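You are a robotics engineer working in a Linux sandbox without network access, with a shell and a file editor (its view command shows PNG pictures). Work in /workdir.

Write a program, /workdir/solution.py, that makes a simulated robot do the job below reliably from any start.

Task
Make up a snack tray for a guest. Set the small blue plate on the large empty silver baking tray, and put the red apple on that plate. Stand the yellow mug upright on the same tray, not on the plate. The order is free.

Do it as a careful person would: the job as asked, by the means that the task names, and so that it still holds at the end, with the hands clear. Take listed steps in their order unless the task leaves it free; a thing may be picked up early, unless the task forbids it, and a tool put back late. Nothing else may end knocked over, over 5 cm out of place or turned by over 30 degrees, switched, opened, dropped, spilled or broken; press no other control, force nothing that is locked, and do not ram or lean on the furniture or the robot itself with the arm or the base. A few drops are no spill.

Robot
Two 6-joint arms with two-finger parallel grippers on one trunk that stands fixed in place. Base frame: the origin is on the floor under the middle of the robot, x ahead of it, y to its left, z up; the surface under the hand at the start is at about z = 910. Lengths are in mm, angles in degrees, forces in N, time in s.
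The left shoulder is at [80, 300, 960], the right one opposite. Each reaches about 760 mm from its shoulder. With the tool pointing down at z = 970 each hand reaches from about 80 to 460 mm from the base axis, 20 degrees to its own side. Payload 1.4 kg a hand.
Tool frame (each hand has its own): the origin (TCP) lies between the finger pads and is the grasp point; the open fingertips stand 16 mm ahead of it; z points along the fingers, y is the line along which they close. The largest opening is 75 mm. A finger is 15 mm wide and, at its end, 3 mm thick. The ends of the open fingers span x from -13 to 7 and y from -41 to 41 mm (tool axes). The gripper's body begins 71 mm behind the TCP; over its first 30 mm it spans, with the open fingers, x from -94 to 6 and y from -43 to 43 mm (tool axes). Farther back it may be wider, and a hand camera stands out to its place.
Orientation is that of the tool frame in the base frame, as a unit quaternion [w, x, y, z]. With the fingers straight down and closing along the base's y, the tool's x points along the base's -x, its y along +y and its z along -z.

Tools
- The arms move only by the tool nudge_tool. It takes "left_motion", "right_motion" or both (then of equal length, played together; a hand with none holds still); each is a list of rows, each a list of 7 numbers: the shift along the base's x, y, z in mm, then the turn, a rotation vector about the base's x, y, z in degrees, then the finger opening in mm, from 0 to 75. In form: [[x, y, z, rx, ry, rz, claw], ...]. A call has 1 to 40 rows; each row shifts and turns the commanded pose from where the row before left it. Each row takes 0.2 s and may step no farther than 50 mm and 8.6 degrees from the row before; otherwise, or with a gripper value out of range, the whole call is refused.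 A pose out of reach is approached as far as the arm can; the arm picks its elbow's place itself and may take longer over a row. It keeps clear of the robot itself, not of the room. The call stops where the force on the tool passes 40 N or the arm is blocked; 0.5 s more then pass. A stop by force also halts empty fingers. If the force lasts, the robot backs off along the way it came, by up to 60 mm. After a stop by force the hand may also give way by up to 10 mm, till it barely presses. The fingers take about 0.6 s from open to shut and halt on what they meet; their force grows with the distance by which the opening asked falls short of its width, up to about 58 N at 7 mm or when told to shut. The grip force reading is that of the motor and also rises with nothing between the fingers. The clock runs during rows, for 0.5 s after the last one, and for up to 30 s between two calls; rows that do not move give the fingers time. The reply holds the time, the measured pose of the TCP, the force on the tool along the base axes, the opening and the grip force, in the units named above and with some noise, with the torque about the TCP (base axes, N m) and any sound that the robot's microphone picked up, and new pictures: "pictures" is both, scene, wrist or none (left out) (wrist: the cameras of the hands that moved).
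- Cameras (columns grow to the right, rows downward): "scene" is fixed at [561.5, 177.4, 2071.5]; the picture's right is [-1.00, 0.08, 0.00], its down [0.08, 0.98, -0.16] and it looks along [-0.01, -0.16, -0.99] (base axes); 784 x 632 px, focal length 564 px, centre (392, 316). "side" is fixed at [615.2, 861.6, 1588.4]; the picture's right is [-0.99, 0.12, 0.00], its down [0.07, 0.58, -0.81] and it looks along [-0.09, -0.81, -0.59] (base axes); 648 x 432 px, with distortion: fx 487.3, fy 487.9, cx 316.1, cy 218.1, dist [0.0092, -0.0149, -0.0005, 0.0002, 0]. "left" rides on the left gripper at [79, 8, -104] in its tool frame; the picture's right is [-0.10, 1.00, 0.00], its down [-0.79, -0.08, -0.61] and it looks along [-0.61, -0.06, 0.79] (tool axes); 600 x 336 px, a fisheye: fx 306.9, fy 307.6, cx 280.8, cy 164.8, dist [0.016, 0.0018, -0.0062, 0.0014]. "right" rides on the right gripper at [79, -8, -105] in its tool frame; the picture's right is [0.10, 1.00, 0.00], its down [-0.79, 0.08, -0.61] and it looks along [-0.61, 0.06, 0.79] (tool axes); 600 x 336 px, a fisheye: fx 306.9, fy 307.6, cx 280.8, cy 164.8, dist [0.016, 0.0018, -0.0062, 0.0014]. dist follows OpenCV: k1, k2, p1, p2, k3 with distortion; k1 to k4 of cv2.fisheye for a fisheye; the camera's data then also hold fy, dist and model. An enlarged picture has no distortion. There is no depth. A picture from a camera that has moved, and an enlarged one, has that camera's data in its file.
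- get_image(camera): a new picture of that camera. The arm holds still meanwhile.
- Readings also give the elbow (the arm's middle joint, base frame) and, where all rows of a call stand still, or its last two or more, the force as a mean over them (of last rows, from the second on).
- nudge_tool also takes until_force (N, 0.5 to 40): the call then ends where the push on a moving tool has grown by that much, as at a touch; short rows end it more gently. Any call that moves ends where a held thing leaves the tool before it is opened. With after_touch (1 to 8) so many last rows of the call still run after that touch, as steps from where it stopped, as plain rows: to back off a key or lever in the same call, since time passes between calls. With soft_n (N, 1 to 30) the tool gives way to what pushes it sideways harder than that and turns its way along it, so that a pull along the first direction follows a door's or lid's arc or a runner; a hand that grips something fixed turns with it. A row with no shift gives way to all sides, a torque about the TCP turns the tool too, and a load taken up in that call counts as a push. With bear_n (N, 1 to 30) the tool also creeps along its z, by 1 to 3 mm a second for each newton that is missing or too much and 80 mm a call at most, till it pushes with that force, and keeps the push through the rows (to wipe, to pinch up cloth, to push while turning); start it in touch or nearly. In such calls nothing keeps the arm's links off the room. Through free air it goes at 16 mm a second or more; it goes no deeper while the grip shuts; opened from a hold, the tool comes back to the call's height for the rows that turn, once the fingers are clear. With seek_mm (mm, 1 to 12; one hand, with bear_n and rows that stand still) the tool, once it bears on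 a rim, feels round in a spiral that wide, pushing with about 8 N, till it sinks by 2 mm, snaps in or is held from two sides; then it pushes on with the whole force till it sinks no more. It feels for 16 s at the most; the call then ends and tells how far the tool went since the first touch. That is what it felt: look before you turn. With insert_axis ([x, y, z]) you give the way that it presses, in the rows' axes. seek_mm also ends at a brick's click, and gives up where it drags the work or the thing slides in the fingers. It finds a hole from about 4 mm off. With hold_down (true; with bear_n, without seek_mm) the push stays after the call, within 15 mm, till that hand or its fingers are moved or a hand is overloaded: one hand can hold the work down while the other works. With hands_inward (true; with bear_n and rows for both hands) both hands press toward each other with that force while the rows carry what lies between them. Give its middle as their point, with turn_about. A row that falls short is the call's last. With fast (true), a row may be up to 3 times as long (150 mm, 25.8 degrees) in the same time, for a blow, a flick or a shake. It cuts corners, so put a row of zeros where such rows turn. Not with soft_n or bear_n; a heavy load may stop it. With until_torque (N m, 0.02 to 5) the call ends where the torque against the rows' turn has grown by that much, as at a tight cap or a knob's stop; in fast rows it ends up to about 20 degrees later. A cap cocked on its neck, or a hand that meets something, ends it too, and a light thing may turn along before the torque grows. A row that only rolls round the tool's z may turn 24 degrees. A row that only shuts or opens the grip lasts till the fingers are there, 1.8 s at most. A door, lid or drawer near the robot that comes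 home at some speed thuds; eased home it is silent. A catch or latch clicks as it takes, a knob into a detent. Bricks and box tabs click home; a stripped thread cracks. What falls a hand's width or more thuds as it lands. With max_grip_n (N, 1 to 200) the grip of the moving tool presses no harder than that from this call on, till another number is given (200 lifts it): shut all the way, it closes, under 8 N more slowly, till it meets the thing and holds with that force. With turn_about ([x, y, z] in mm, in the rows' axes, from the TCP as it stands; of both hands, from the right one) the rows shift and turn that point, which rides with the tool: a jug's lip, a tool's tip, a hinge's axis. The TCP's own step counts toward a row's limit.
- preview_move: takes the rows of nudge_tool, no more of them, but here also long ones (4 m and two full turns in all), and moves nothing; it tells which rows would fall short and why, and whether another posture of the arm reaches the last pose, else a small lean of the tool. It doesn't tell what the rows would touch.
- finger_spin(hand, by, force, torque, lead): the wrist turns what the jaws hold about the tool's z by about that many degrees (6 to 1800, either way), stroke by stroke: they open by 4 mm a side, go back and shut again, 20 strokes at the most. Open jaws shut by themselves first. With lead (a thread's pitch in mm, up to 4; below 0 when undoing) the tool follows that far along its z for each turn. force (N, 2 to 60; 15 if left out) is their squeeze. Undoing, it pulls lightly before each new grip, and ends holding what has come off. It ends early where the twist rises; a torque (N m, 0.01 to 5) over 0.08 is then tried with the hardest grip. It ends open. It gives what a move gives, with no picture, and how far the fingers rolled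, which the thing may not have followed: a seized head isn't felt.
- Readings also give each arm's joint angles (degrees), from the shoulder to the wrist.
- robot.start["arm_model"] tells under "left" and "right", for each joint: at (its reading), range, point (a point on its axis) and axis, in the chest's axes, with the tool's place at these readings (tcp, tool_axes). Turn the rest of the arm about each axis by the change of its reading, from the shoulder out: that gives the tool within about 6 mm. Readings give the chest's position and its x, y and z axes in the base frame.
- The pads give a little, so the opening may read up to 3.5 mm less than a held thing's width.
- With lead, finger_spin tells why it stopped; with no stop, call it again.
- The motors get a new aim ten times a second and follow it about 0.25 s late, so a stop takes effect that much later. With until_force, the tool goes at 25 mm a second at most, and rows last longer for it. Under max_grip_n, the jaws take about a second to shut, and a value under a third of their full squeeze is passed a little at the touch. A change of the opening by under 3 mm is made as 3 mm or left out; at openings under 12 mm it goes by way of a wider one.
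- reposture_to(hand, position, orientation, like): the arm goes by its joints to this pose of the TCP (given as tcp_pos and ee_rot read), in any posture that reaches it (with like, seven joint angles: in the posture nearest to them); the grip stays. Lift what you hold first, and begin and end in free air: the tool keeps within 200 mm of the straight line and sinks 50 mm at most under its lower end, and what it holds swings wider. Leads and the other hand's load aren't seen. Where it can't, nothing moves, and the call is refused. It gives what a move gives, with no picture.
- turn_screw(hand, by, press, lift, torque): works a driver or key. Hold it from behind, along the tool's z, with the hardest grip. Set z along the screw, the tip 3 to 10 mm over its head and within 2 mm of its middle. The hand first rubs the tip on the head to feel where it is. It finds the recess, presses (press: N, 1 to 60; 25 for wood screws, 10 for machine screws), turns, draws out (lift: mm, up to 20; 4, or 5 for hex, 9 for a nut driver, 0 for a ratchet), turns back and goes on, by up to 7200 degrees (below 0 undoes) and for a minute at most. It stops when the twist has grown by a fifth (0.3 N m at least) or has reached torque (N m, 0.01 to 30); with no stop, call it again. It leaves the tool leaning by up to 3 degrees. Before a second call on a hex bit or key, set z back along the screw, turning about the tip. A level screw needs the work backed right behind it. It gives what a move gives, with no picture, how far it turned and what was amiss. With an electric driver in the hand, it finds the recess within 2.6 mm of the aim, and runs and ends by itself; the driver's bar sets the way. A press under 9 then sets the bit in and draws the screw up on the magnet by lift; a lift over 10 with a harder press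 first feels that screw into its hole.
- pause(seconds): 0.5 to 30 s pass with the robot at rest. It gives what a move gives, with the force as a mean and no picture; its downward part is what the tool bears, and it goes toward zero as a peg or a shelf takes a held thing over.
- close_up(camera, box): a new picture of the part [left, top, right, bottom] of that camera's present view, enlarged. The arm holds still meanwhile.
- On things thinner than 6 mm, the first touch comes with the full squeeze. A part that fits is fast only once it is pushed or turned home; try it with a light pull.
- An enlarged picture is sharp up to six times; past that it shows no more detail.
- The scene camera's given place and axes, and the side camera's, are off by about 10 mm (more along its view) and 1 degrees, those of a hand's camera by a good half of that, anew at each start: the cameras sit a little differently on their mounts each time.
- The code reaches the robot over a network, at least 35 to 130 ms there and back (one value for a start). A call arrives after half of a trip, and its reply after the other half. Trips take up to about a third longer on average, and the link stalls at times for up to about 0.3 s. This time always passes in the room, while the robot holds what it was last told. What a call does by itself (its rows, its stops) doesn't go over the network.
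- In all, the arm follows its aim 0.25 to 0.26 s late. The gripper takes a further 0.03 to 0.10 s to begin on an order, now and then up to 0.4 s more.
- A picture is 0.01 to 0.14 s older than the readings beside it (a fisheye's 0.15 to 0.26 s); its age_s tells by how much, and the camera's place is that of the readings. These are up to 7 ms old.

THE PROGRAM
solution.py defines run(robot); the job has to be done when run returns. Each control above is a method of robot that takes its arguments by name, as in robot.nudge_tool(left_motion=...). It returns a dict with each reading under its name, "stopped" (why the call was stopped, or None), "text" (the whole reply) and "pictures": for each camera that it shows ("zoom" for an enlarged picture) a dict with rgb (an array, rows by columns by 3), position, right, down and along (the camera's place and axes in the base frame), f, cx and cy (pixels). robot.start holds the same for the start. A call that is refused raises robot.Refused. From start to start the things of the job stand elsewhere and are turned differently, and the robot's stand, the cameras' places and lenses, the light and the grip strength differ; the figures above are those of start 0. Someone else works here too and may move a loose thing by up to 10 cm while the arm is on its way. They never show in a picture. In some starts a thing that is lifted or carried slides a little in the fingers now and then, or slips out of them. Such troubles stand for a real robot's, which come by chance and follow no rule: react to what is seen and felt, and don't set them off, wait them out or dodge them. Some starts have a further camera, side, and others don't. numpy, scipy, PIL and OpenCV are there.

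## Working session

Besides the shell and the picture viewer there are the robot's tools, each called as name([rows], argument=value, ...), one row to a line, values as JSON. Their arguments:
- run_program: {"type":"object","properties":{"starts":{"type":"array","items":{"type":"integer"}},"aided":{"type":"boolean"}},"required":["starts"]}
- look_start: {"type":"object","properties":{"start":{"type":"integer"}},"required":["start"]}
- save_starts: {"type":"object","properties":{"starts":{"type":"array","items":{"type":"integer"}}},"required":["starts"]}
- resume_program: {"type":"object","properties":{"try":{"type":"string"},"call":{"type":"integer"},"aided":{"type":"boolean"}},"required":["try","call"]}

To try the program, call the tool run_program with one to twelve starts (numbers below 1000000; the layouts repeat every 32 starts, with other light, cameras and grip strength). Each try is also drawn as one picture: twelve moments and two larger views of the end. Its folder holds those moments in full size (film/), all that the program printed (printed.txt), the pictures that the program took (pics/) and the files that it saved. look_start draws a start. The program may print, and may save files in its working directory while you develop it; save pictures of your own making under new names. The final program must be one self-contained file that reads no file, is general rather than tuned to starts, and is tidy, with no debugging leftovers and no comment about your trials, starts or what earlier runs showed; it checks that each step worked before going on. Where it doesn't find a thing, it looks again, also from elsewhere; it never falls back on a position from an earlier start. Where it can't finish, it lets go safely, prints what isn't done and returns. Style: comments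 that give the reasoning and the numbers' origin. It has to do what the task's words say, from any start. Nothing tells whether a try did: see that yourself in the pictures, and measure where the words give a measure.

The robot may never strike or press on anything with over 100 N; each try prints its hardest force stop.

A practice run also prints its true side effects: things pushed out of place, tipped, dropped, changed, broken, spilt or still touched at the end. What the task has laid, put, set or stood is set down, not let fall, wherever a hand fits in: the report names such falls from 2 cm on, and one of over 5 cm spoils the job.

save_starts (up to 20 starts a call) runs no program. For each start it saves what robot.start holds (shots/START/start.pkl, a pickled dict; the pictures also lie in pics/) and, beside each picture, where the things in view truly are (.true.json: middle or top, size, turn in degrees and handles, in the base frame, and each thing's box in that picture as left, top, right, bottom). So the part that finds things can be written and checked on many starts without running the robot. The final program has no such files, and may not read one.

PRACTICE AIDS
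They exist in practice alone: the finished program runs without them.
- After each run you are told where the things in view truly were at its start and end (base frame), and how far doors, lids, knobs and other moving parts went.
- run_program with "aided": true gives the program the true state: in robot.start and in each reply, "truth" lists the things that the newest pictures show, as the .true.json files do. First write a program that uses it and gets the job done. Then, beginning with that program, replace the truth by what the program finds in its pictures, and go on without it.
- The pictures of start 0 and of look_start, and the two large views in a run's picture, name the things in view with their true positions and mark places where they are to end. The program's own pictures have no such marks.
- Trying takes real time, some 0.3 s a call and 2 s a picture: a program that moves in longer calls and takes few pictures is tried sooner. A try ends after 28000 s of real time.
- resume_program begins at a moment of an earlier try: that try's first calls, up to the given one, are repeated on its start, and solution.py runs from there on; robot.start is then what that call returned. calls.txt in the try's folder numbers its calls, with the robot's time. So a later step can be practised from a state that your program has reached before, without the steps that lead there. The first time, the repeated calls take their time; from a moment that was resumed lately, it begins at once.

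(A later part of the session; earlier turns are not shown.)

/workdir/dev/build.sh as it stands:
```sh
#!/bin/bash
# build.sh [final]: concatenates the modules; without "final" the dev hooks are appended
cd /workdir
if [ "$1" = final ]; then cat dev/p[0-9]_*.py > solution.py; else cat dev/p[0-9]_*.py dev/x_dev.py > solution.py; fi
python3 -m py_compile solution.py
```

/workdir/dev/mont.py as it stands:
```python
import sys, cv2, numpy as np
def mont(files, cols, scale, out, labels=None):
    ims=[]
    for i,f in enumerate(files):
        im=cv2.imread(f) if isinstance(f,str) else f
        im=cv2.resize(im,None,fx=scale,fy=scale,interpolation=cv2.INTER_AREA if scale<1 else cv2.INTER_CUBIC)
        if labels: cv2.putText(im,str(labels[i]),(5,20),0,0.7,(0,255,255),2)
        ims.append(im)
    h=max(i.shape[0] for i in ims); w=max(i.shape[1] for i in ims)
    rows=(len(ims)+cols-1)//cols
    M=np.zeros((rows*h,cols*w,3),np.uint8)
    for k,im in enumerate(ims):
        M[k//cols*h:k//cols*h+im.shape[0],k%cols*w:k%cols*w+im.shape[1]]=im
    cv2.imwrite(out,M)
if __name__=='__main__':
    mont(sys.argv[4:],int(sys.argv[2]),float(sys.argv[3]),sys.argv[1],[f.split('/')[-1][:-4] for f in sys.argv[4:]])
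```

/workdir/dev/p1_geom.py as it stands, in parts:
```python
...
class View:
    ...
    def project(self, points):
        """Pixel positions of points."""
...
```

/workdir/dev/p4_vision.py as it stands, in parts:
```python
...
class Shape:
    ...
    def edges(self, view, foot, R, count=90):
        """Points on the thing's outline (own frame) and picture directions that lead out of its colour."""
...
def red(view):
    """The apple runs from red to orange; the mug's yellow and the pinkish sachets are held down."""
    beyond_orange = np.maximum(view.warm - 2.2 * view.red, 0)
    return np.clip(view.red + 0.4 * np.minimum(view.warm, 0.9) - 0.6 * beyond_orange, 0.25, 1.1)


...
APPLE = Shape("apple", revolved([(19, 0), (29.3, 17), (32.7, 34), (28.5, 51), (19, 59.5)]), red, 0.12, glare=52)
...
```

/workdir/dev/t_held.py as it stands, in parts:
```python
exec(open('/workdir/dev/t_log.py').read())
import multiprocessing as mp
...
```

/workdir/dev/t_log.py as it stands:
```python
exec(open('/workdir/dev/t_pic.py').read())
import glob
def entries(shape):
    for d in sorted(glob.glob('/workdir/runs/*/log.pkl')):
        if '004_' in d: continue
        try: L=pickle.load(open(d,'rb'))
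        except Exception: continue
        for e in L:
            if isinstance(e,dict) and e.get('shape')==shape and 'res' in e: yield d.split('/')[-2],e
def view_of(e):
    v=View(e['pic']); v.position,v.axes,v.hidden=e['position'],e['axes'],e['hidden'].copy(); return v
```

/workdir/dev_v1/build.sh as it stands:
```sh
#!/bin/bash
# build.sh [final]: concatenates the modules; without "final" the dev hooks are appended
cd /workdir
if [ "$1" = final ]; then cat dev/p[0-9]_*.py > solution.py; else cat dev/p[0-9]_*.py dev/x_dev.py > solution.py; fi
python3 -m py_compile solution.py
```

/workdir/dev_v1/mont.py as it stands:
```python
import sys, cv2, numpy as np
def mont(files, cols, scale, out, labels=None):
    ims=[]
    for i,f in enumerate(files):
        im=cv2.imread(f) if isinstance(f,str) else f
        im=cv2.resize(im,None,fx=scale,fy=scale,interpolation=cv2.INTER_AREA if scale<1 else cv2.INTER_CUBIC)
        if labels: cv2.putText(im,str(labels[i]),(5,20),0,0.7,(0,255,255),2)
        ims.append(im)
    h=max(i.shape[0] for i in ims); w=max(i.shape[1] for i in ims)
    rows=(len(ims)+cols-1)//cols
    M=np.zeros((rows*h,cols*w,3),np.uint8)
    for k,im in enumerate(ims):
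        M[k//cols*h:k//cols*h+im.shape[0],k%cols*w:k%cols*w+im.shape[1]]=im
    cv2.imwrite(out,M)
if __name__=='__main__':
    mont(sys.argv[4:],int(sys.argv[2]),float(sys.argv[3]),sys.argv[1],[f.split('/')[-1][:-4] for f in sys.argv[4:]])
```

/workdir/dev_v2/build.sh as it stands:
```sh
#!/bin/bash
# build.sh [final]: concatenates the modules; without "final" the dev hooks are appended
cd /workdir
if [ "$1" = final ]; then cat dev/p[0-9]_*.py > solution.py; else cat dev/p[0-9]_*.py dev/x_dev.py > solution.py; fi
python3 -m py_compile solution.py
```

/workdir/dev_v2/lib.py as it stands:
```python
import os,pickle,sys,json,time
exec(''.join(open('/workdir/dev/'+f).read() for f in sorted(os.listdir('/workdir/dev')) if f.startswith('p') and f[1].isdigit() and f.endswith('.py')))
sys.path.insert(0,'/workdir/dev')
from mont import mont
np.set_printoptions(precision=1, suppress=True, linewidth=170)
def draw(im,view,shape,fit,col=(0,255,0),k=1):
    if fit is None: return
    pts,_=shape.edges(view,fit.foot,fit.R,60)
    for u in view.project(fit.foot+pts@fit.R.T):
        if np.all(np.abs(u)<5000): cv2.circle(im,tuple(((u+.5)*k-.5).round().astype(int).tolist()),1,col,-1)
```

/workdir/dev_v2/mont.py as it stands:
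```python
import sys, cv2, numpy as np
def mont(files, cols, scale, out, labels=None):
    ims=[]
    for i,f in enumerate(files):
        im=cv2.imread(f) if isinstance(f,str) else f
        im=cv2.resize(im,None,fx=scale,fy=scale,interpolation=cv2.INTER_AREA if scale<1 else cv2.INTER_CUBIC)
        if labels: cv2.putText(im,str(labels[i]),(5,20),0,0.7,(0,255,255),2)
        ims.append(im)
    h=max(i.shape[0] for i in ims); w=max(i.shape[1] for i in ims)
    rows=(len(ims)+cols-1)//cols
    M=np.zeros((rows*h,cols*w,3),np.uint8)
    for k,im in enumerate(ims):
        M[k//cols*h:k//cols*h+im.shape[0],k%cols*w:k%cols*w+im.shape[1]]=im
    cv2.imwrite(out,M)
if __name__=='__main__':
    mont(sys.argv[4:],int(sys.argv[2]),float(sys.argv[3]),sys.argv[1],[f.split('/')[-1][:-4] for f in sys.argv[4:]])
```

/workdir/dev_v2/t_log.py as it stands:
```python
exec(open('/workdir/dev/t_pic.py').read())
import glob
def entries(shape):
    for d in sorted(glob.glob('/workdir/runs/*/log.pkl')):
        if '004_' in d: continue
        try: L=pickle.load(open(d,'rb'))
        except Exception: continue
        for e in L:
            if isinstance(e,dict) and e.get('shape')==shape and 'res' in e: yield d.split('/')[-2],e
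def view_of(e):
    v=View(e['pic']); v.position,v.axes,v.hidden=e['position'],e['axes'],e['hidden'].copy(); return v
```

```bash
cd /workdir; dev/build.sh; for s in 225 227; do sed -n '/FORCE PLATE/,$p' runs/021_start$s/log.txt | grep -v "settle\|offset" | cut -c1-200 | head -30; done
```

```text
172 FORCE PLATE
172 FORCE PLATE
172 PLAN left plate mug_first False cost 2.95 3.04 tilt 60.0 yaw -42 y [-0.4  0.3 -0.9]
177    move 14 to [ 474.   192.1 1023.1] tilt 59.0 err [ 0.   1.1 -3.4] zmax 1069.0
179  v24 locate plate [565.1  90.5 947.9] d [-19.1  -9.4   7.2] up [-6.   1.1] m0.66 v0.66 tool [ 16.9 -22.  143.5] w20.2 T[576.  92. 924.] tilt0 yaw-89
179 PLAN left plate mug_first False cost 2.84 2.93 tilt 60.0 yaw -44 y [-0.4  0.3 -0.9]
182  v25 locate plate [576.7  85.3 946.9] d [11.6 -5.2 -1. ] up [-9.4  1.4] m0.70 v0.77 tool [ -9.2 -35.6 157.3] w20.2 T[576.  92. 924.] tilt0 yaw-89
185  v26 locate plate [574.6  87.2 944.7] d [-2.   1.9 -2.2] up [-9.3  1.4] m0.75 v0.71 tool [ -3.4 -30.   99.7] w20.2 T[576.  92. 924.] tilt0 yaw-89
186  v27 locate plate [572.2  85.9 943.7] d [-2.5 -1.3 -1. ] up [-9.   1.5] m0.71 v0.77 tool [ -2.8 -32.2  84.1] w20.2 T[576.  92. 924.] tilt0 yaw-89
192    grip 0.0 5.8 52.6 [516.4 129.9 952.5]
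196  v28 locate plate NONE T[580.  90. 947.] tilt2 yaw-87
199  v29 locate plate NONE T[577.  61. 958.] tilt7 yaw-97
199    bearings [-7.6 16.7 29.7]
201   LOWER to [517.5 109.  967.5] tilt 60.0 yaw -54
213      down [986.2, 981.5, 975.0, 970.4, 963.5, 961.1, 959.7, 957.4, 956.2, 954.4, 952.3, 950.9, 949.2]
214    grip 20.0 19.7 0.0 [530.9 103.8 955.2]
221    move 17 to [ 222.6  393.7 1064.3] tilt 34.0 err [-0.4 -0.5  1. ] zmax 1070.0
221 v30 SURVEY tray [531.1  62.9 910. ] -4 m1.00 | plate [582.1  32.2 914. ] m0.96 | mug [430.7  56.9 914. ] m0.67 h-150 | apple [596.8  47.5 919. ] m1.00 clutter 133
221 v31 SURVEY tray [531.1  62.8 910. ] -4 m1.00 | plate [582.1  32.2 914. ] m0.96 | mug [430.7  57.  914. ] m0.67 h-150 | apple [596.8  47.5 919. ] m1.00 clutter 135
169 FORCE PLATE
169 FORCE PLATE
169 PLAN left plate mug_first False cost 2.27 2.32 tilt 60.0 yaw -23 y [ 0.5 -0.2  0.9]
177    move 27 to [456.7 206.  993. ] tilt 60.0 err [-0.9 -0.4 -2.2] zmax 1066.0
179  v24 locate plate [584.8 144.9 901. ] d [-1.6  0.8 -9.7] up [ 0.3 -1. ] m0.75 v0.77 tool [ -4.1  10.  159.7] w19.7 T[579. 146. 924.] tilt0 yaw120
179 PLAN left plate mug_first False cost 2.27 2.31 tilt 60.0 yaw -23 y [ 0.5 -0.2  0.9]
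181  v25 locate plate [585.2 145.2 902. ] d [0.5 0.3 1. ] up [ 0.3 -1.1] m0.74 v0.72 tool [ -5.9  35.1 146.4] w19.7 T[579. 146. 924.] tilt0 yaw120
184  v26 locate plate [584.8 145.8 904. ] d [-0.4  0.6  2. ] up [ 0.7 -1.3] m0.74 v0.73 tool [-3.8 34.  99.7] w19.7 T[579. 146. 924.] tilt0 yaw120
185  v27 locate plate [584.5 146.8 904.8] d [-0.4  0.9  0.7] up [ 0.8 -1.4] m0.61 v0.74 tool [-4.5 32.9 83.3] w19.7 T[579. 146. 924.] tilt0 yaw120
188    grip 0.0 4.1 59.3 [525.4 177.1 929.3]
193  v28 locate plate NONE T[580. 146. 948.] tilt6 yaw123
195    move 7 to [554.2 167.9 999.5] tilt 60.0 err [-0.4 -0.6  2.8] zmax 999.0
196  v29 locate plate NONE T[ 609.  134. 1000.] tilt7 yaw123
196    bearings [24.9  5.  -9.2]
199   LOWER to [553.1 166.2 927.5] tilt 60.0 yaw -24
204      down [945.8, 939.1, 933.5, 930.7, 929.3, 928.3]
206    grip 20.0 19.9 0.1 [558.4 163.8 928.6]
215    move 27 to [ 222.7  393.9 1064.4] tilt 33.0 err [-0.9 -2.   0.3] zmax 1064.0
215 v30 SURVEY tray [522.5 102.5 910. ] 13 m1.00 | plate [593.7 126.  914. ] m0.96 | mug [430.6  46.5 914. ] m0.72 h170 | apple [607.3 125.2 919. ] m1.00 clutter 139
215 v31 SURVEY tray [522.5 102.4 910. ] 13 m1.00 | plate [593.7 126.1 914. ] m0.96 | mug [430.7  46.5 914. ] m0.75 h170 | apple [607.3 125.1 919. ] m1.00 clutter 140
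```

```bash
cd /workdir; dev/build.sh final; wc -l solution.py; grep -n "open(\|pickle\|truth\|imwrite\|development" solution.py; python3 -m pyflakes solution.py 2>&1 | head; python3 - <<'E'
import ast,re
src=open('/workdir/solution.py').read(); t=ast.parse(src)
names=[n.name for n in ast.walk(t) if isinstance(n,(ast.FunctionDef,ast.ClassDef))]+[x.id for n in t.body if isinstance(n,ast.Assign) for x in n.targets if isinstance(x,ast.Name)]
print('unused:',[n for n in names if len(re.findall(r'\b'+n+r'\b',src))<2])
print('no docstring:',[n.name for n in ast.walk(t) if isinstance(n,(ast.FunctionDef,ast.ClassDef)) and not ast.get_docstring(n) and n.name!='__init__'])
E
md5sum solution.py
```

```text
1397 solution.py
python3.13: No module named pyflakes
unused: []
no docstring: ['unit', 'wrap', '_fisheye', '_radial', 'pixels_per_mm', 'pose', '_read', 'shifted', 'tilt', 'placed', 'contrast', 'without', 'link', 'misses', 'residuals', 'to_block', 'better']
34ec1c496512209d5ebf40504114f72e  solution.py
```

run_program(starts=[233,236,238,240,243,245,248,255,265,270,272,280])

```text
start 233: the program ran to its end; ended at 219 s after 151 calls; force stops 0; side effects: none; picture: runs/022_start233/film.png
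truly, at the start (base frame, mm): small plate middle [508.0, -397.0, 934.0], turned 128.0 degrees; baking tray middle [525.0, 95.0, 919.0], turned 85.0 degrees; eating apple middle [783.0, 256.0, 940.0], turned 80.0 degrees; mug middle [553.0, 442.0, 956.0], turned 21.0 degrees; granite worktop saver middle [580.0, -350.0, 917.0], turned -178.0 degrees; crockery cupboard left door middle [394.0, 312.0, 498.0], turned to 0.0 degrees (shut 0.0, open 100.0); sink cupboard left door middle [132.0, -562.0, 498.0], turned to 0.0 degrees (shut 0.0, open 84.0)
truly, at the end (base frame, mm): small plate middle [546.0, 176.0, 924.0], turned -175.0 degrees; baking tray middle [525.0, 95.0, 919.0], turned 85.0 degrees; eating apple middle [554.0, 169.0, 949.0], turned 36.0 degrees; mug middle [489.0, 34.0, 960.0], turned -30.0 degrees; granite worktop saver middle [580.0, -350.0, 917.0], turned -178.0 degrees
truly, parts that move: crockery cupboard left door turns from 0 (shut) to 100 (open) degrees: 0 at the start, 0 to 0 on the way, 0 at the end; sink cupboard left door turns from 0 (shut) to 84 (open) degrees: 0 at the start, 0 to 0 on the way, 0 at the end
The snack tray is made up.

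start 236: the program ran to its end; ended at 195 s after 136 calls; force stops 0; side effects: none; picture: runs/022_start236/film.png
truly, at the start (base frame, mm): small plate middle [529.0, -363.0, 934.0], turned 81.0 degrees; baking tray middle [629.0, 81.0, 919.0], turned 9.0 degrees; eating apple middle [617.0, 411.0, 940.0], turned 145.0 degrees; mug middle [472.0, 463.0, 956.0], turned 133.0 degrees; granite worktop saver middle [530.0, -350.0, 917.0], turned -178.0 degrees; teapot lid middle [578.0, -745.0, 1037.0], turned -180.0 degrees; lettuce heart middle [728.0, 420.0, 933.0], turned -180.0 degrees
truly, at the end (base frame, mm): small plate middle [652.0, 111.0, 924.0], turned 109.0 degrees; baking tray middle [629.0, 81.0, 919.0], turned 9.0 degrees; eating apple middle [649.0, 127.0, 949.0], turned 103.0 degrees; mug middle [513.0, 98.0, 960.0], turned 53.0 degrees; granite worktop saver middle [530.0, -350.0, 917.0], turned -178.0 degrees
The snack tray is made up.

start 238: the program ran to its end; ended at 197 s after 131 calls; force stops 0; side effects: none; picture: runs/022_start238/film.png
truly, at the start (base frame, mm): small plate middle [535.0, -430.0, 934.0], turned -37.0 degrees; baking tray middle [681.0, 1.0, 919.0], turned -170.0 degrees; eating apple middle [627.0, 387.0, 940.0], turned -26.0 degrees; mug middle [542.0, 274.0, 956.0], turned -173.0 degrees; granite worktop saver middle [580.0, -400.0, 917.0], turned -178.0 degrees; crockery cupboard left door middle [394.0, 262.0, 498.0], turned to 0.0 degrees (shut 0.0, open 100.0); sink cupboard left door middle [132.0, -612.0, 498.0], turned to 0.0 degrees (shut 0.0, open 84.0)
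truly, at the end (base frame, mm): small plate middle [603.0, 23.0, 924.0], turned 23.0 degrees; baking tray middle [681.0, 1.0, 919.0], turned -170.0 degrees; eating apple middle [596.0, 20.0, 949.0], turned -84.0 degrees; mug middle [767.0, 44.0, 960.0], turned 133.0 degrees; granite worktop saver middle [580.0, -400.0, 917.0], turned -178.0 degrees
truly, parts that move: crockery cupboard left door turns from 0 (shut) to 100 (open) degrees: 0 at the start, 0 to 0 on the way, 0 at the end; sink cupboard left door turns from 0 (shut) to 84 (open) degrees: 0 at the start, 0 to 0 on the way, 0 at the end
The snack tray is made up.

start 240: the program ran to its end; ended at 192 s after 125 calls; force stops 0; side effects: none; picture: runs/022_start240/film.png
truly, at the start (base frame, mm): small plate middle [490.0, -401.0, 934.0], turned -5.0 degrees; baking tray middle [596.0, -121.0, 919.0], turned -178.0 degrees; eating apple middle [731.0, 139.0, 940.0], turned -58.0 degrees; mug middle [433.0, 325.0, 956.0], turned 134.0 degrees; granite worktop saver middle [580.0, -500.0, 917.0], turned -178.0 degrees; crockery cupboard left door middle [394.0, 162.0, 498.0], turned to 0.0 degrees (shut 0.0, open 100.0); sink cupboard left door middle [132.0, -712.0, 498.0], turned to 0.0 degrees (shut 0.0, open 84.0); wrapped biscuit middle [663.0, -368.0, 937.0], turned -160.0 degrees; wrapped biscuit middle [665.0, -365.0, 928.0], turned -120.0 degrees
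truly, at the end (base frame, mm): small plate middle [620.0, -98.0, 924.0], turned 27.0 degrees; baking tray middle [596.0, -121.0, 919.0], turned -178.0 degrees; eating apple middle [625.0, -104.0, 949.0], turned -79.0 degrees; mug middle [462.0, -59.0, 960.0], turned 136.0 degrees; granite worktop saver middle [580.0, -500.0, 917.0], turned -178.0 degrees
truly, parts that move: crockery cupboard left door turns from 0 (shut) to 100 (open) degrees: 0 at the start, 0 to 0 on the way, 0 at the end; sink cupboard left door turns from 0 (shut) to 84 (open) degrees: 0 at the start, 0 to 0 on the way, 0 at the end; crockery cupboard right door turns from 0 (shut) to 88 (open) degrees: 0 at the start, 0 to 0 on the way, 0 at the end
The snack tray is made up.

start 243: the program ran to its end; ended at 212 s after 145 calls; force stops 0; side effects: none; picture: runs/022_start243/film.png
truly, at the start (base frame, mm): small plate middle [467.0, -462.0, 934.0], turned -20.0 degrees; baking tray middle [634.0, -18.0, 919.0], turned -179.0 degrees; eating apple middle [560.0, 246.0, 940.0], turned 30.0 degrees; mug middle [376.0, 214.0, 956.0], turned 71.0 degrees; granite worktop saver middle [530.0, -450.0, 917.0], turned -178.0 degrees; wrapped biscuit middle [613.0, -318.0, 937.0], turned -160.0 degrees; wrapped biscuit middle [615.0, -315.0, 928.0], turned -120.0 degrees; lettuce heart middle [728.0, 320.0, 933.0], turned -180.0 degrees
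truly, at the end (base frame, mm): small plate middle [663.0, 14.0, 924.0], turned 14.0 degrees; baking tray middle [634.0, -18.0, 919.0], turned -179.0 degrees; eating apple middle [654.0, 28.0, 949.0], turned 15.0 degrees; mug middle [525.0, 6.0, 960.0], turned 48.0 degrees; granite worktop saver middle [530.0, -450.0, 917.0], turned -178.0 degrees; wrapped biscuit middle [613.0, -318.0, 937.0], turned -160.0 degrees; wrapped biscuit middle [615.0, -315.0, 928.0], turned -120.0 degrees
Looking again: the left arm stopped: stopped in row 6 (left hand): the held thing left the tool; the commanded pose is now the measured one
The snack tray is made up.

start 245: the program ran to its end; ended at 234 s after 136 calls; force stops 0; side effects: none; picture: runs/022_start245/film.png
truly, at the start (base frame, mm): small plate middle [503.0, -393.0, 934.0], turned 64.0 degrees; baking tray middle [479.0, 47.0, 919.0], turned 169.0 degrees; eating apple middle [716.0, 348.0, 940.0], turned -173.0 degrees; mug middle [461.0, 390.0, 956.0], turned -126.0 degrees; granite worktop saver middle [530.0, -350.0, 917.0], turned -178.0 degrees; teapot lid middle [578.0, -745.0, 1037.0], turned -180.0 degrees; lettuce heart middle [728.0, 420.0, 933.0], turned -180.0 degrees; teapot middle [572.0, -748.0, 969.0], turned -152.0 degrees
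truly, at the end (base frame, mm): small plate middle [554.0, 57.0, 924.0], turned 112.0 degrees; baking tray middle [479.0, 47.0, 919.0], turned 170.0 degrees; eating apple middle [716.0, 348.0, 940.0], turned -173.0 degrees; mug middle [366.0, 32.0, 960.0], turned 172.0 degrees; granite worktop saver middle [530.0, -350.0, 917.0], turned -178.0 degrees
Looking again: the apple is not where it was
Looking again: the apple has moved
Looking again: the apple has moved
Looking again: the apple has moved
Looking again: the apple has moved
Not done: the apple is not on the plate.

start 248: the program ran to its end; ended at 196 s after 132 calls; force stops 0; side effects: none; picture: runs/022_start248/film.png
truly, at the start (base frame, mm): small plate middle [490.0, -287.0, 934.0], turned -4.0 degrees; baking tray middle [624.0, 85.0, 919.0], turned -177.0 degrees; eating apple middle [738.0, 310.0, 940.0], turned -118.0 degrees; mug middle [426.0, 322.0, 956.0], turned 20.0 degrees; granite worktop saver middle [580.0, -350.0, 917.0], turned -178.0 degrees; wrapped biscuit middle [663.0, -218.0, 937.0], turned -160.0 degrees; wrapped biscuit middle [665.0, -215.0, 928.0], turned -120.0 degrees; crockery cupboard right door middle [394.0, -204.0, 498.0], turned to 0.0 degrees (shut 0.0, open 88.0)
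truly, at the end (base frame, mm): small plate middle [651.0, 111.0, 924.0], turned 16.0 degrees; baking tray middle [624.0, 85.0, 919.0], turned -177.0 degrees; eating apple middle [658.0, 108.0, 949.0], turned -115.0 degrees; mug middle [537.0, 22.0, 960.0], turned -23.0 degrees; granite worktop saver middle [580.0, -350.0, 917.0], turned -178.0 degrees
truly, parts that move: crockery cupboard right door turns from 0 (shut) to 88 (open) degrees: 0 at the start, 0 to 0 on the way, 0 at the end
Looking again: the apple is not where it was
The snack tray is made up.

start 255: the program ran to its end; ended at 213 s after 146 calls; force stops 0; side effects: none; picture: runs/022_start255/film.png
truly, at the start (base frame, mm): small plate middle [505.0, -286.0, 934.0], turned 19.0 degrees; baking tray middle [626.0, 28.0, 919.0], turned 11.0 degrees; eating apple middle [646.0, 348.0, 940.0], turned 117.0 degrees; mug middle [509.0, 355.0, 956.0], turned -36.0 degrees; granite worktop saver middle [580.0, -400.0, 917.0], turned -178.0 degrees; wrapped biscuit middle [663.0, -268.0, 937.0], turned -160.0 degrees; wrapped biscuit middle [665.0, -265.0, 928.0], turned -120.0 degrees; crockery cupboard right door middle [394.0, -254.0, 498.0], turned to 0.0 degrees (shut 0.0, open 88.0); crockery cupboard left door middle [394.0, 262.0, 498.0], turned to 0.0 degrees (shut 0.0, open 100.0)
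truly, at the end (base frame, mm): small plate middle [661.0, 60.0, 924.0], turned 56.0 degrees; baking tray middle [626.0, 28.0, 919.0], turned 11.0 degrees; eating apple middle [653.0, 60.0, 949.0], turned 73.0 degrees; mug middle [522.0, 7.0, 960.0], turned -69.0 degrees; granite worktop saver middle [580.0, -400.0, 917.0], turned -178.0 degrees
truly, parts that move: crockery cupboard right door turns from 0 (shut) to 88 (open) degrees: 0 at the start, 0 to 0 on the way, 0 at the end; crockery cupboard left door turns from 0 (shut) to 100 (open) degrees: 0 at the start, 0 to 0 on the way, 0 at the end
Looking again: the plate has moved
The snack tray is made up.

start 265: the program ran to its end; ended at 187 s after 135 calls; force stops 0; side effects: none; picture: runs/022_start265/film.png
truly, at the start (base frame, mm): small plate middle [508.0, -397.0, 934.0], turned 128.0 degrees; baking tray middle [525.0, 95.0, 919.0], turned 85.0 degrees; eating apple middle [783.0, 256.0, 940.0], turned 80.0 degrees; mug middle [553.0, 442.0, 956.0], turned 21.0 degrees; granite worktop saver middle [580.0, -350.0, 917.0], turned -178.0 degrees; crockery cupboard left door middle [394.0, 312.0, 498.0], turned to 0.0 degrees (shut 0.0, open 100.0); sink cupboard left door middle [132.0, -562.0, 498.0], turned to 0.0 degrees (shut 0.0, open 84.0)
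truly, at the end (base frame, mm): small plate middle [545.0, 180.0, 924.0], turned -176.0 degrees; baking tray middle [525.0, 95.0, 919.0], turned 85.0 degrees; eating apple middle [550.0, 178.0, 949.0], turned 52.0 degrees; mug middle [494.0, 46.0, 960.0], turned -18.0 degrees; granite worktop saver middle [580.0, -350.0, 917.0], turned -178.0 degrees
truly, parts that move: crockery cupboard left door turns from 0 (shut) to 100 (open) degrees: 0 at the start, 0 to 0 on the way, 0 at the end; sink cupboard left door turns from 0 (shut) to 84 (open) degrees: 0 at the start, 0 to 0 on the way, 0 at the end
The snack tray is made up.

start 270: the program ran to its end; ended at 212 s after 132 calls; force stops 0; side effects: none; picture: runs/022_start270/film.png
truly, at the start (base frame, mm): small plate middle [535.0, -430.0, 934.0], turned -37.0 degrees; baking tray middle [681.0, 1.0, 919.0], turned -170.0 degrees; eating apple middle [627.0, 387.0, 940.0], turned -26.0 degrees; mug middle [542.0, 274.0, 956.0], turned -173.0 degrees; granite worktop saver middle [580.0, -400.0, 917.0], turned -178.0 degrees; crockery cupboard left door middle [394.0, 262.0, 498.0], turned to 0.0 degrees (shut 0.0, open 100.0); sink cupboard left door middle [132.0, -612.0, 498.0], turned to 0.0 degrees (shut 0.0, open 84.0)
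truly, at the end (base frame, mm): small plate middle [715.0, 41.0, 924.0], turned 7.0 degrees; baking tray middle [681.0, 1.0, 919.0], turned -170.0 degrees; eating apple middle [707.0, 41.0, 949.0], turned -69.0 degrees; mug middle [554.0, 25.0, 960.0], turned 144.0 degrees; granite worktop saver middle [580.0, -400.0, 917.0], turned -178.0 degrees
truly, parts that move: crockery cupboard left door turns from 0 (shut) to 100 (open) degrees: 0 at the start, 0 to 0 on the way, 0 at the end; sink cupboard left door turns from 0 (shut) to 84 (open) degrees: 0 at the start, 0 to 0 on the way, 0 at the end
Looking again: the mug has moved
The snack tray is made up.

start 272: the program ran to its end; ended at 193 s after 127 calls; force stops 0; side effects: none; picture: runs/022_start272/film.png
truly, at the start (base frame, mm): small plate middle [490.0, -401.0, 934.0], turned -5.0 degrees; baking tray middle [596.0, -121.0, 919.0], turned -178.0 degrees; eating apple middle [731.0, 139.0, 940.0], turned -58.0 degrees; mug middle [433.0, 325.0, 956.0], turned 134.0 degrees; granite worktop saver middle [580.0, -500.0, 917.0], turned -178.0 degrees; crockery cupboard left door middle [394.0, 162.0, 498.0], turned to 0.0 degrees (shut 0.0, open 100.0); sink cupboard left door middle [132.0, -712.0, 498.0], turned to 0.0 degrees (shut 0.0, open 84.0); wrapped biscuit middle [663.0, -368.0, 937.0], turned -160.0 degrees; wrapped biscuit middle [665.0, -365.0, 928.0], turned -120.0 degrees
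truly, at the end (base frame, mm): small plate middle [624.0, -97.0, 924.0], turned 28.0 degrees; baking tray middle [596.0, -121.0, 919.0], turned -178.0 degrees; eating apple middle [632.0, -95.0, 949.0], turned -91.0 degrees; mug middle [466.0, -60.0, 960.0], turned 140.0 degrees; granite worktop saver middle [580.0, -500.0, 917.0], turned -178.0 degrees
truly, parts that move: crockery cupboard left door turns from 0 (shut) to 100 (open) degrees: 0 at the start, 0 to 0 on the way, 0 at the end; sink cupboard left door turns from 0 (shut) to 84 (open) degrees: 0 at the start, 0 to 0 on the way, 0 at the end; crockery cupboard right door turns from 0 (shut) to 88 (open) degrees: 0 at the start, 0 to 0 on the way, 0 at the end
The snack tray is made up.

start 280: the program ran to its end; ended at 217 s after 146 calls; force stops 0; side effects: none; picture: runs/022_start280/film.png
truly, at the start (base frame, mm): small plate middle [490.0, -287.0, 934.0], turned -4.0 degrees; baking tray middle [624.0, 85.0, 919.0], turned -177.0 degrees; eating apple middle [738.0, 310.0, 940.0], turned -118.0 degrees; mug middle [426.0, 322.0, 956.0], turned 20.0 degrees; granite worktop saver middle [580.0, -350.0, 917.0], turned -178.0 degrees; wrapped biscuit middle [663.0, -218.0, 937.0], turned -160.0 degrees; wrapped biscuit middle [665.0, -215.0, 928.0], turned -120.0 degrees; crockery cupboard right door middle [394.0, -204.0, 498.0], turned to 0.0 degrees (shut 0.0, open 88.0)
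truly, at the end (base frame, mm): small plate middle [647.0, 111.0, 924.0], turned 16.0 degrees; baking tray middle [624.0, 85.0, 919.0], turned -177.0 degrees; eating apple middle [656.0, 106.0, 949.0], turned -136.0 degrees; mug middle [526.0, 107.0, 960.0], turned 19.0 degrees; granite worktop saver middle [580.0, -350.0, 917.0], turned -178.0 degrees
truly, parts that move: crockery cupboard right door turns from 0 (shut) to 88 (open) degrees: 0 at the start, 0 to 0 on the way, 0 at the end
Looking again: the left arm stopped: stopped in row 9 (left hand): the held thing left the tool; the commanded pose is now the measured one
Looking again: the mug is not where it was
The snack tray is made up.
```

```bash
cd /workdir; ls runs/022_start245/pics | grep png | tr '\n' ' '; echo; grep -n "get_image\|pause" runs/022_start245/calls.txt | tr '\n' ';'
```

```text
000_left.png 000_right.png 000_scene.png 000_side.png 001_left.png 003_left.png 004_right.png 007_right.png 008_scene.png 011_scene.png 012_right.png 014_right.png 019_right.png 023_right.png 034_right.png 037_right.png 039_right.png 042_right.png 043_scene.png 045_right.png 046_scene.png 060_scene.png 063_scene.png 064_left.png 066_left.png 070_left.png 078_left.png 081_left.png 083_left.png 086_left.png 087_scene.png 089_left.png 090_scene.png 106_scene.png 109_scene.png 110_left.png 115_scene.png 118_scene.png 119_left.png 121_left.png 126_scene.png 128_scene.png 129_left.png 131_left.png 133_left.png 138_scene.png 140_scene.png 141_left.png 144_left.png 149_scene.png 151_scene.png 152_left.png 154_left.png 159_scene.png 
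7:7 8.0 s get_image;9:9 16.3 s get_image;36:36 47.5 s get_image;39:39 52.4 s get_image;51:51 68.7 s get_image;53:53 75.3 s get_image;73:73 101.0 s get_image;76:76 106.2 s get_image;90:90 123.5 s get_image;92:92 131.7 s get_image;97:97 141.3 s get_image;99:99 149.5 s get_image;106:106 163.3 s get_image;108:108 171.3 s get_image;117:117 187.7 s get_image;119:119 195.5 s get_image;127:127 210.7 s get_image;129:129 218.6 s get_image;136:136 233.7 s get_image;
```

```bash
cd /workdir/runs/022_start245/pics; cd /workdir; P=runs/022_start245/pics; python3 dev/mont.py view/m.png 3 0.85 $P/110_left.png $P/119_left.png $P/121_left.png $P/129_left.png $P/131_left.png $P/133_left.png $P/141_left.png $P/144_left.png $P/154_left.png; cat $P/110_left.json | head -c 900; cat dev/t_pic.py
```

```text
{"position": [581.5, 509.6, 990.2], "right": [0.6851, 0.5127, 0.5174], "down": [-0.4815, -0.2143, 0.8498], "along": [0.5466, -0.8314, 0.1001], "f": 306.9, "cx": 280.8, "cy": 164.8, "fy": 307.6, "dist": [0.016, 0.0018, -0.0062, 0.0014], "model": "fisheye", "age_s": 0.226}exec(open('/workdir/dev/lib.py').read())
def loadpic(path):
    j=json.load(open(path+'.json')); j=dict(j); j['rgb']=cv2.imread(path+'.png')[...,::-1].copy(); return j
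```

View /workdir/view/m.png

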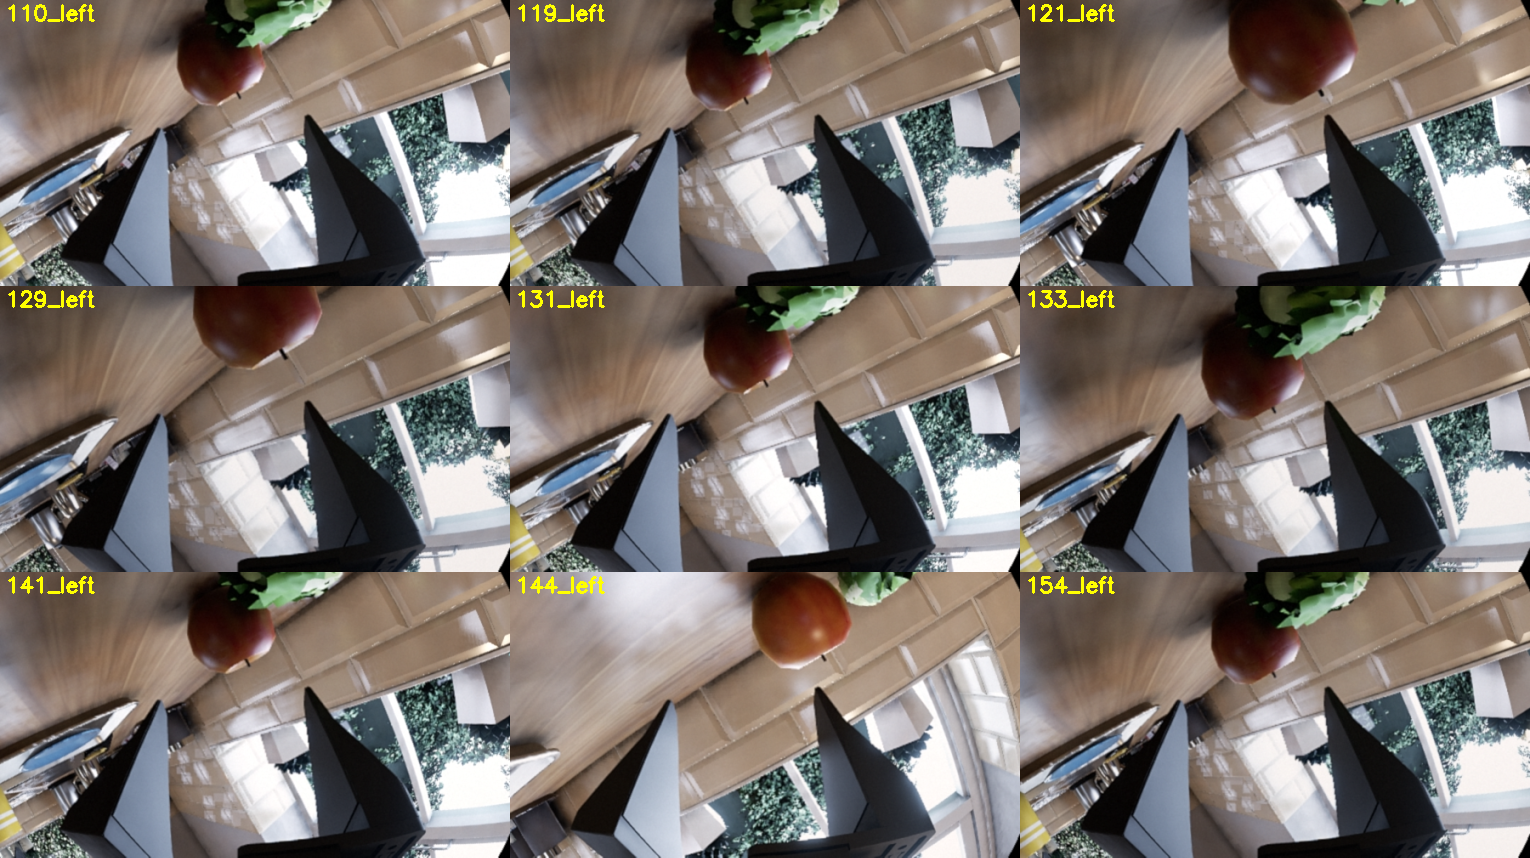

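```bash
cd /workdir; cp solution.py dev/final_v1.py; dev/build.sh
```

```text
(no output)
```

run_program(starts=[245], aided=true)

```text
start 245: the program ran to its end; ended at 262 s after 166 calls; force stops 0; side effects: none; picture: runs/023_start245/film.png
truly, at the start (base frame, mm): small plate middle [503.0, -393.0, 934.0], turned 64.0 degrees; baking tray middle [479.0, 47.0, 919.0], turned 169.0 degrees; eating apple middle [716.0, 348.0, 940.0], turned -173.0 degrees; mug middle [461.0, 390.0, 956.0], turned -126.0 degrees; granite worktop saver middle [530.0, -350.0, 917.0], turned -178.0 degrees; teapot lid middle [578.0, -745.0, 1037.0], turned -180.0 degrees; lettuce heart middle [728.0, 420.0, 933.0], turned -180.0 degrees; teapot middle [572.0, -748.0, 969.0], turned -152.0 degrees
truly, at the end (base frame, mm): small plate middle [555.0, 56.0, 924.0], turned 111.0 degrees; baking tray middle [479.0, 47.0, 919.0], turned 170.0 degrees; eating apple middle [561.0, 45.0, 949.0], turned 149.0 degrees; mug middle [365.0, 31.0, 960.0], turned 171.0 degrees; granite worktop saver middle [530.0, -350.0, 917.0], turned -178.0 degrees
Looking again: the apple is not where it was
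Looking again: the apple has moved
Looking again: the apple has moved
Looking again: the apple has moved
The snack tray is made up.
```

```bash
cd /workdir; cp dev/final_v1.py solution.py; grep -n "apple\|offset\|cal \|bearings" runs/023_start245/log.txt | cut -c1-215 | head -60
```

```text
2:4 cal left 0.71 [ 78.4  10.4 -94.4]
4:8 cal right 0.51 [ 83.6  -9.3 -93.9]
5:8 v0 SURVEY tray [485.2  21.3 910. ] -10 m0.94 | plate [ 510.4 -420.5  924. ] m0.70 | mug [473.7 382.7 910. ] m0.70 h-120 | apple [718.8 326.4 910. ] m0.96 clutter 127
9:18    offset [ -2.1  23.  -17.9] 
15:28    offset [ -2.2  26.1 -16. ] 
24:45    bearings [  2.3  16.3 -16. ]
27:50    bearings [  2.3  21.9 -16. ]
32:66 v10 SURVEY tray [485.2  21.3 910. ] -10 m0.94 | plate [559.5  32.9 914. ] m1.00 | mug [473.6 382.7 910. ] m0.67 h-120 | apple [718.8 326.4 910. ] m0.97 clutter 121
36:74    offset [ 5.4 20.2  1.3] 
40:79    offset [ 6.1 22.4  2.5] 
49:97    bearings [ 6.1 22.4  2.5]
52:102    bearings [ 6.1 22.4  2.5]
57:117 v19 SURVEY tray [485.1  21.4 910. ] -10 m0.94 | plate [559.7  32.9 914. ] m1.00 | mug [385.3   6.1 914. ] m0.66 h170 | apple [719.  326.4 910. ] m0.96 clutter 127
58:117 PLAN left apple mug_first False cost 2.05 2.31 tilt 64.0 yaw -36 y [0.7 0.6 0.4]
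60:126  v20 locate apple [735.7 311.5 907.6] d [ 10.6 -37.3  -4.9] up [-0.  0.] m0.70 v1.00 tool [ -8.6 -28.  140.1] w75.0 T[716. 348. 940.] tilt0 yaw-173
61:126    offset [ 6.1 22.4  2.5] DISAGREES
62:126 TROUBLE the apple is not where it was
65:134 v21 SURVEY tray [485.4  21.7 910. ] -10 m0.94 | plate [559.6  32.9 914. ] m1.00 | mug [385.3   6.1 914. ] m0.67 h170 | apple [719.  326.4 910. ] m0.96 clutter 127
66:134 PLAN left apple mug_first False cost 2.05 2.31 tilt 64.0 yaw -36 y [0.7 0.6 0.4]
68:144  v22 locate apple [743.  296.9 910.1] d [ 17.9 -51.9  -2.4] up [0. 0.] m0.62 v1.00 tool [-20.7 -20.8 142.6] w75.0 T[716. 348. 940.] tilt0 yaw-173
69:144    offset [ 24.  -29.5   0.1] 
70:144 PLAN left apple mug_first False cost 2.1 2.36 tilt 64.0 yaw 10 y [0.1 0.9 0.4]
72:149  v23 locate apple NONE T[716. 348. 940.] tilt0 yaw-173
73:149 TROUBLE the apple has moved
76:156 v24 SURVEY tray [485.2  21.6 910. ] -10 m0.94 | plate [559.7  32.9 914. ] m1.00 | mug [385.2   6.1 914. ] m0.69 h170 | apple [719.1 326.3 910. ] m0.97 clutter 126
77:156 PLAN left apple mug_first False cost 2.1 2.35 tilt 64.0 yaw 10 y [0.1 0.9 0.4]
79:165  v25 locate apple [721.7 346.3 915.3] d [-21.4  49.5   5.1] up [-0.  0.] m0.96 v0.42 tool [43.  33.7 93.1] w75.0 T[716. 348. 940.] tilt0 yaw-173
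80:165    offset [ 2.6 20.   5.3] 
81:165 PLAN left apple mug_first False cost 2.04 2.3 tilt 64.0 yaw -36 y [0.7 0.6 0.4]
83:171  v26 locate apple [732.6 322.5 910. ] d [ 10.9 -23.9  -5.2] up [-0.  0.] m0.69 v1.00 tool [ -5.5  -8.4 119.2] w75.0 T[716. 348. 940.] tilt0 yaw-173
84:171 TROUBLE the apple has moved
87:178 v27 SURVEY tray [485.1  21.5 910. ] -10 m0.94 | plate [559.6  32.9 914. ] m1.00 | mug [385.5   6.  914. ] m0.69 h170 | apple [718.9 326.4 910. ] m0.96 clutter 126
88:178 PLAN left apple mug_first False cost 2.04 2.3 tilt 64.0 yaw -36 y [0.7 0.6 0.4]
90:189  v28 locate apple [736.1 315.  907.6] d [ 14.6 -31.4  -7.7] up [-0.  0.] m0.66 v1.00 tool [ -2.7 -16.3 136.2] w75.0 T[716. 348. 940.] tilt0 yaw-173
91:189    offset [ 17.2 -11.4  -2.4] 
92:189 PLAN left apple mug_first False cost 2.14 2.36 tilt 61.0 yaw 11 y [0.1 0.9 0.4]
94:195  v29 locate apple [719.  350.3 917.7] d [-17.2  35.2  10.1] up [-0.  0.] m0.97 v0.92 tool [17.8 33.5 85.7] w75.0 T[716. 348. 940.] tilt0 yaw-173
95:195 TROUBLE the apple has moved
98:202 v30 SURVEY tray [485.3  21.5 910. ] -10 m0.91 | plate [559.6  32.8 914. ] m1.00 | mug [385.3   6.2 914. ] m0.69 h170 | apple [719.  326.4 910. ] m0.94 clutter 124
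99:202 PLAN left apple mug_first False cost 1.89 2.06 tilt 58.0 yaw 1 y [0.2 0.9 0.4]
101:212  v31 locate apple [721.4 346.  916.6] d [-14.7  31.1   9. ] up [-0.  0.] m1.00 v0.59 tool [31.9 24.3 90.4] w75.0 T[716. 348. 940.] tilt0 yaw-173
102:212    offset [ 2.5 19.7  6.6] 
103:212 PLAN left apple mug_first False cost 2.0 2.13 tilt 55.0 yaw 4 y [0.2 0.9 0.4]
104:215  v32 locate apple [722.2 348.6 917. ] d [0.7 2.6 0.5] up [-0.  0.] m1.00 v1.00 tool [ 2.1  3.7 97.4] w75.0 T[716. 348. 940.] tilt0 yaw-173
106:219  v33 locate apple [720.4 349.3 917.8] d [-1.7  0.7  0.7] up [-0.  0.] m1.00 v1.00 tool [ 0.5  1.9 56.6] w75.0 T[716. 348. 940.] tilt0 yaw-173
107:222  v34 locate apple [719.5 349.3 917.1] d [-0.9  0.  -0.7] up [0. 0.] m0.98 v1.00 tool [ 4.1 -0.8 35. ] w75.0 T[716. 348. 940.] tilt0 yaw-173
108:222    offset [ 0.6 23.   7.1] 
113:235    bearings [-4.9 13.5  7.1]
115:239    bearings [-7.4 10.7  7.1]
120:258 v35 SURVEY tray [485.3  21.6 910. ] -10 m0.96 | plate [559.2  33.2 914. ] m1.00 | mug [385.2   6.2 914. ] m0.64 h170 | apple [567.2  23.4 919. ] m1.00 clutter 135
121:258 v36 SURVEY tray [485.2  21.6 910. ] -10 m0.97 | plate [559.3  33.2 914. ] m1.00 | mug [385.4   6.  914. ] m0.69 h170 | apple [567.2  23.4 919. ] m1.00 clutter 136
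```

```bash
cd /workdir; cat > dev/t_x.py <<'E'
exec(open('/workdir/dev/t_log.py').read())
L=[e for e in pickle.load(open('runs/023_start245/log.pkl','rb')) if e['shape']=='apple']
rows=[]
for e in L:
    if e['n'] not in (20,22,26,28): continue
    v=view_of(e); im=v.rgb[...,::-1].copy(); c=cv2.cvtColor(((red(v)-0.25)/0.85*255).astype(np.uint8),cv2.COLOR_GRAY2BGR)
    u=v.project(e['res'][0]+APPLE.middle).round().astype(int)
    tiles=[]
    for a in (im,c):
        a=cv2.resize(a,None,fx=2,fy=2,interpolation=cv2.INTER_LINEAR)
        for foot,col in ((e['res'][0],(0,255,0)),(np.array([720,349,917.]),(255,255,0))):
            pts,_=APPLE.edges(v,foot,np.eye(3),60)
            for q in v.project(foot+pts): cv2.circle(a,tuple((2*q).round().astype(int).tolist()),1,col,-1)
        tiles.append(a[0:300,2*u[0]-170:2*u[0]+170])
    rows.append(np.vstack(tiles))
cv2.imwrite('view/m.png',np.hstack(rows))
E
python3 dev/t_x.py
```

```text
(no output)
```

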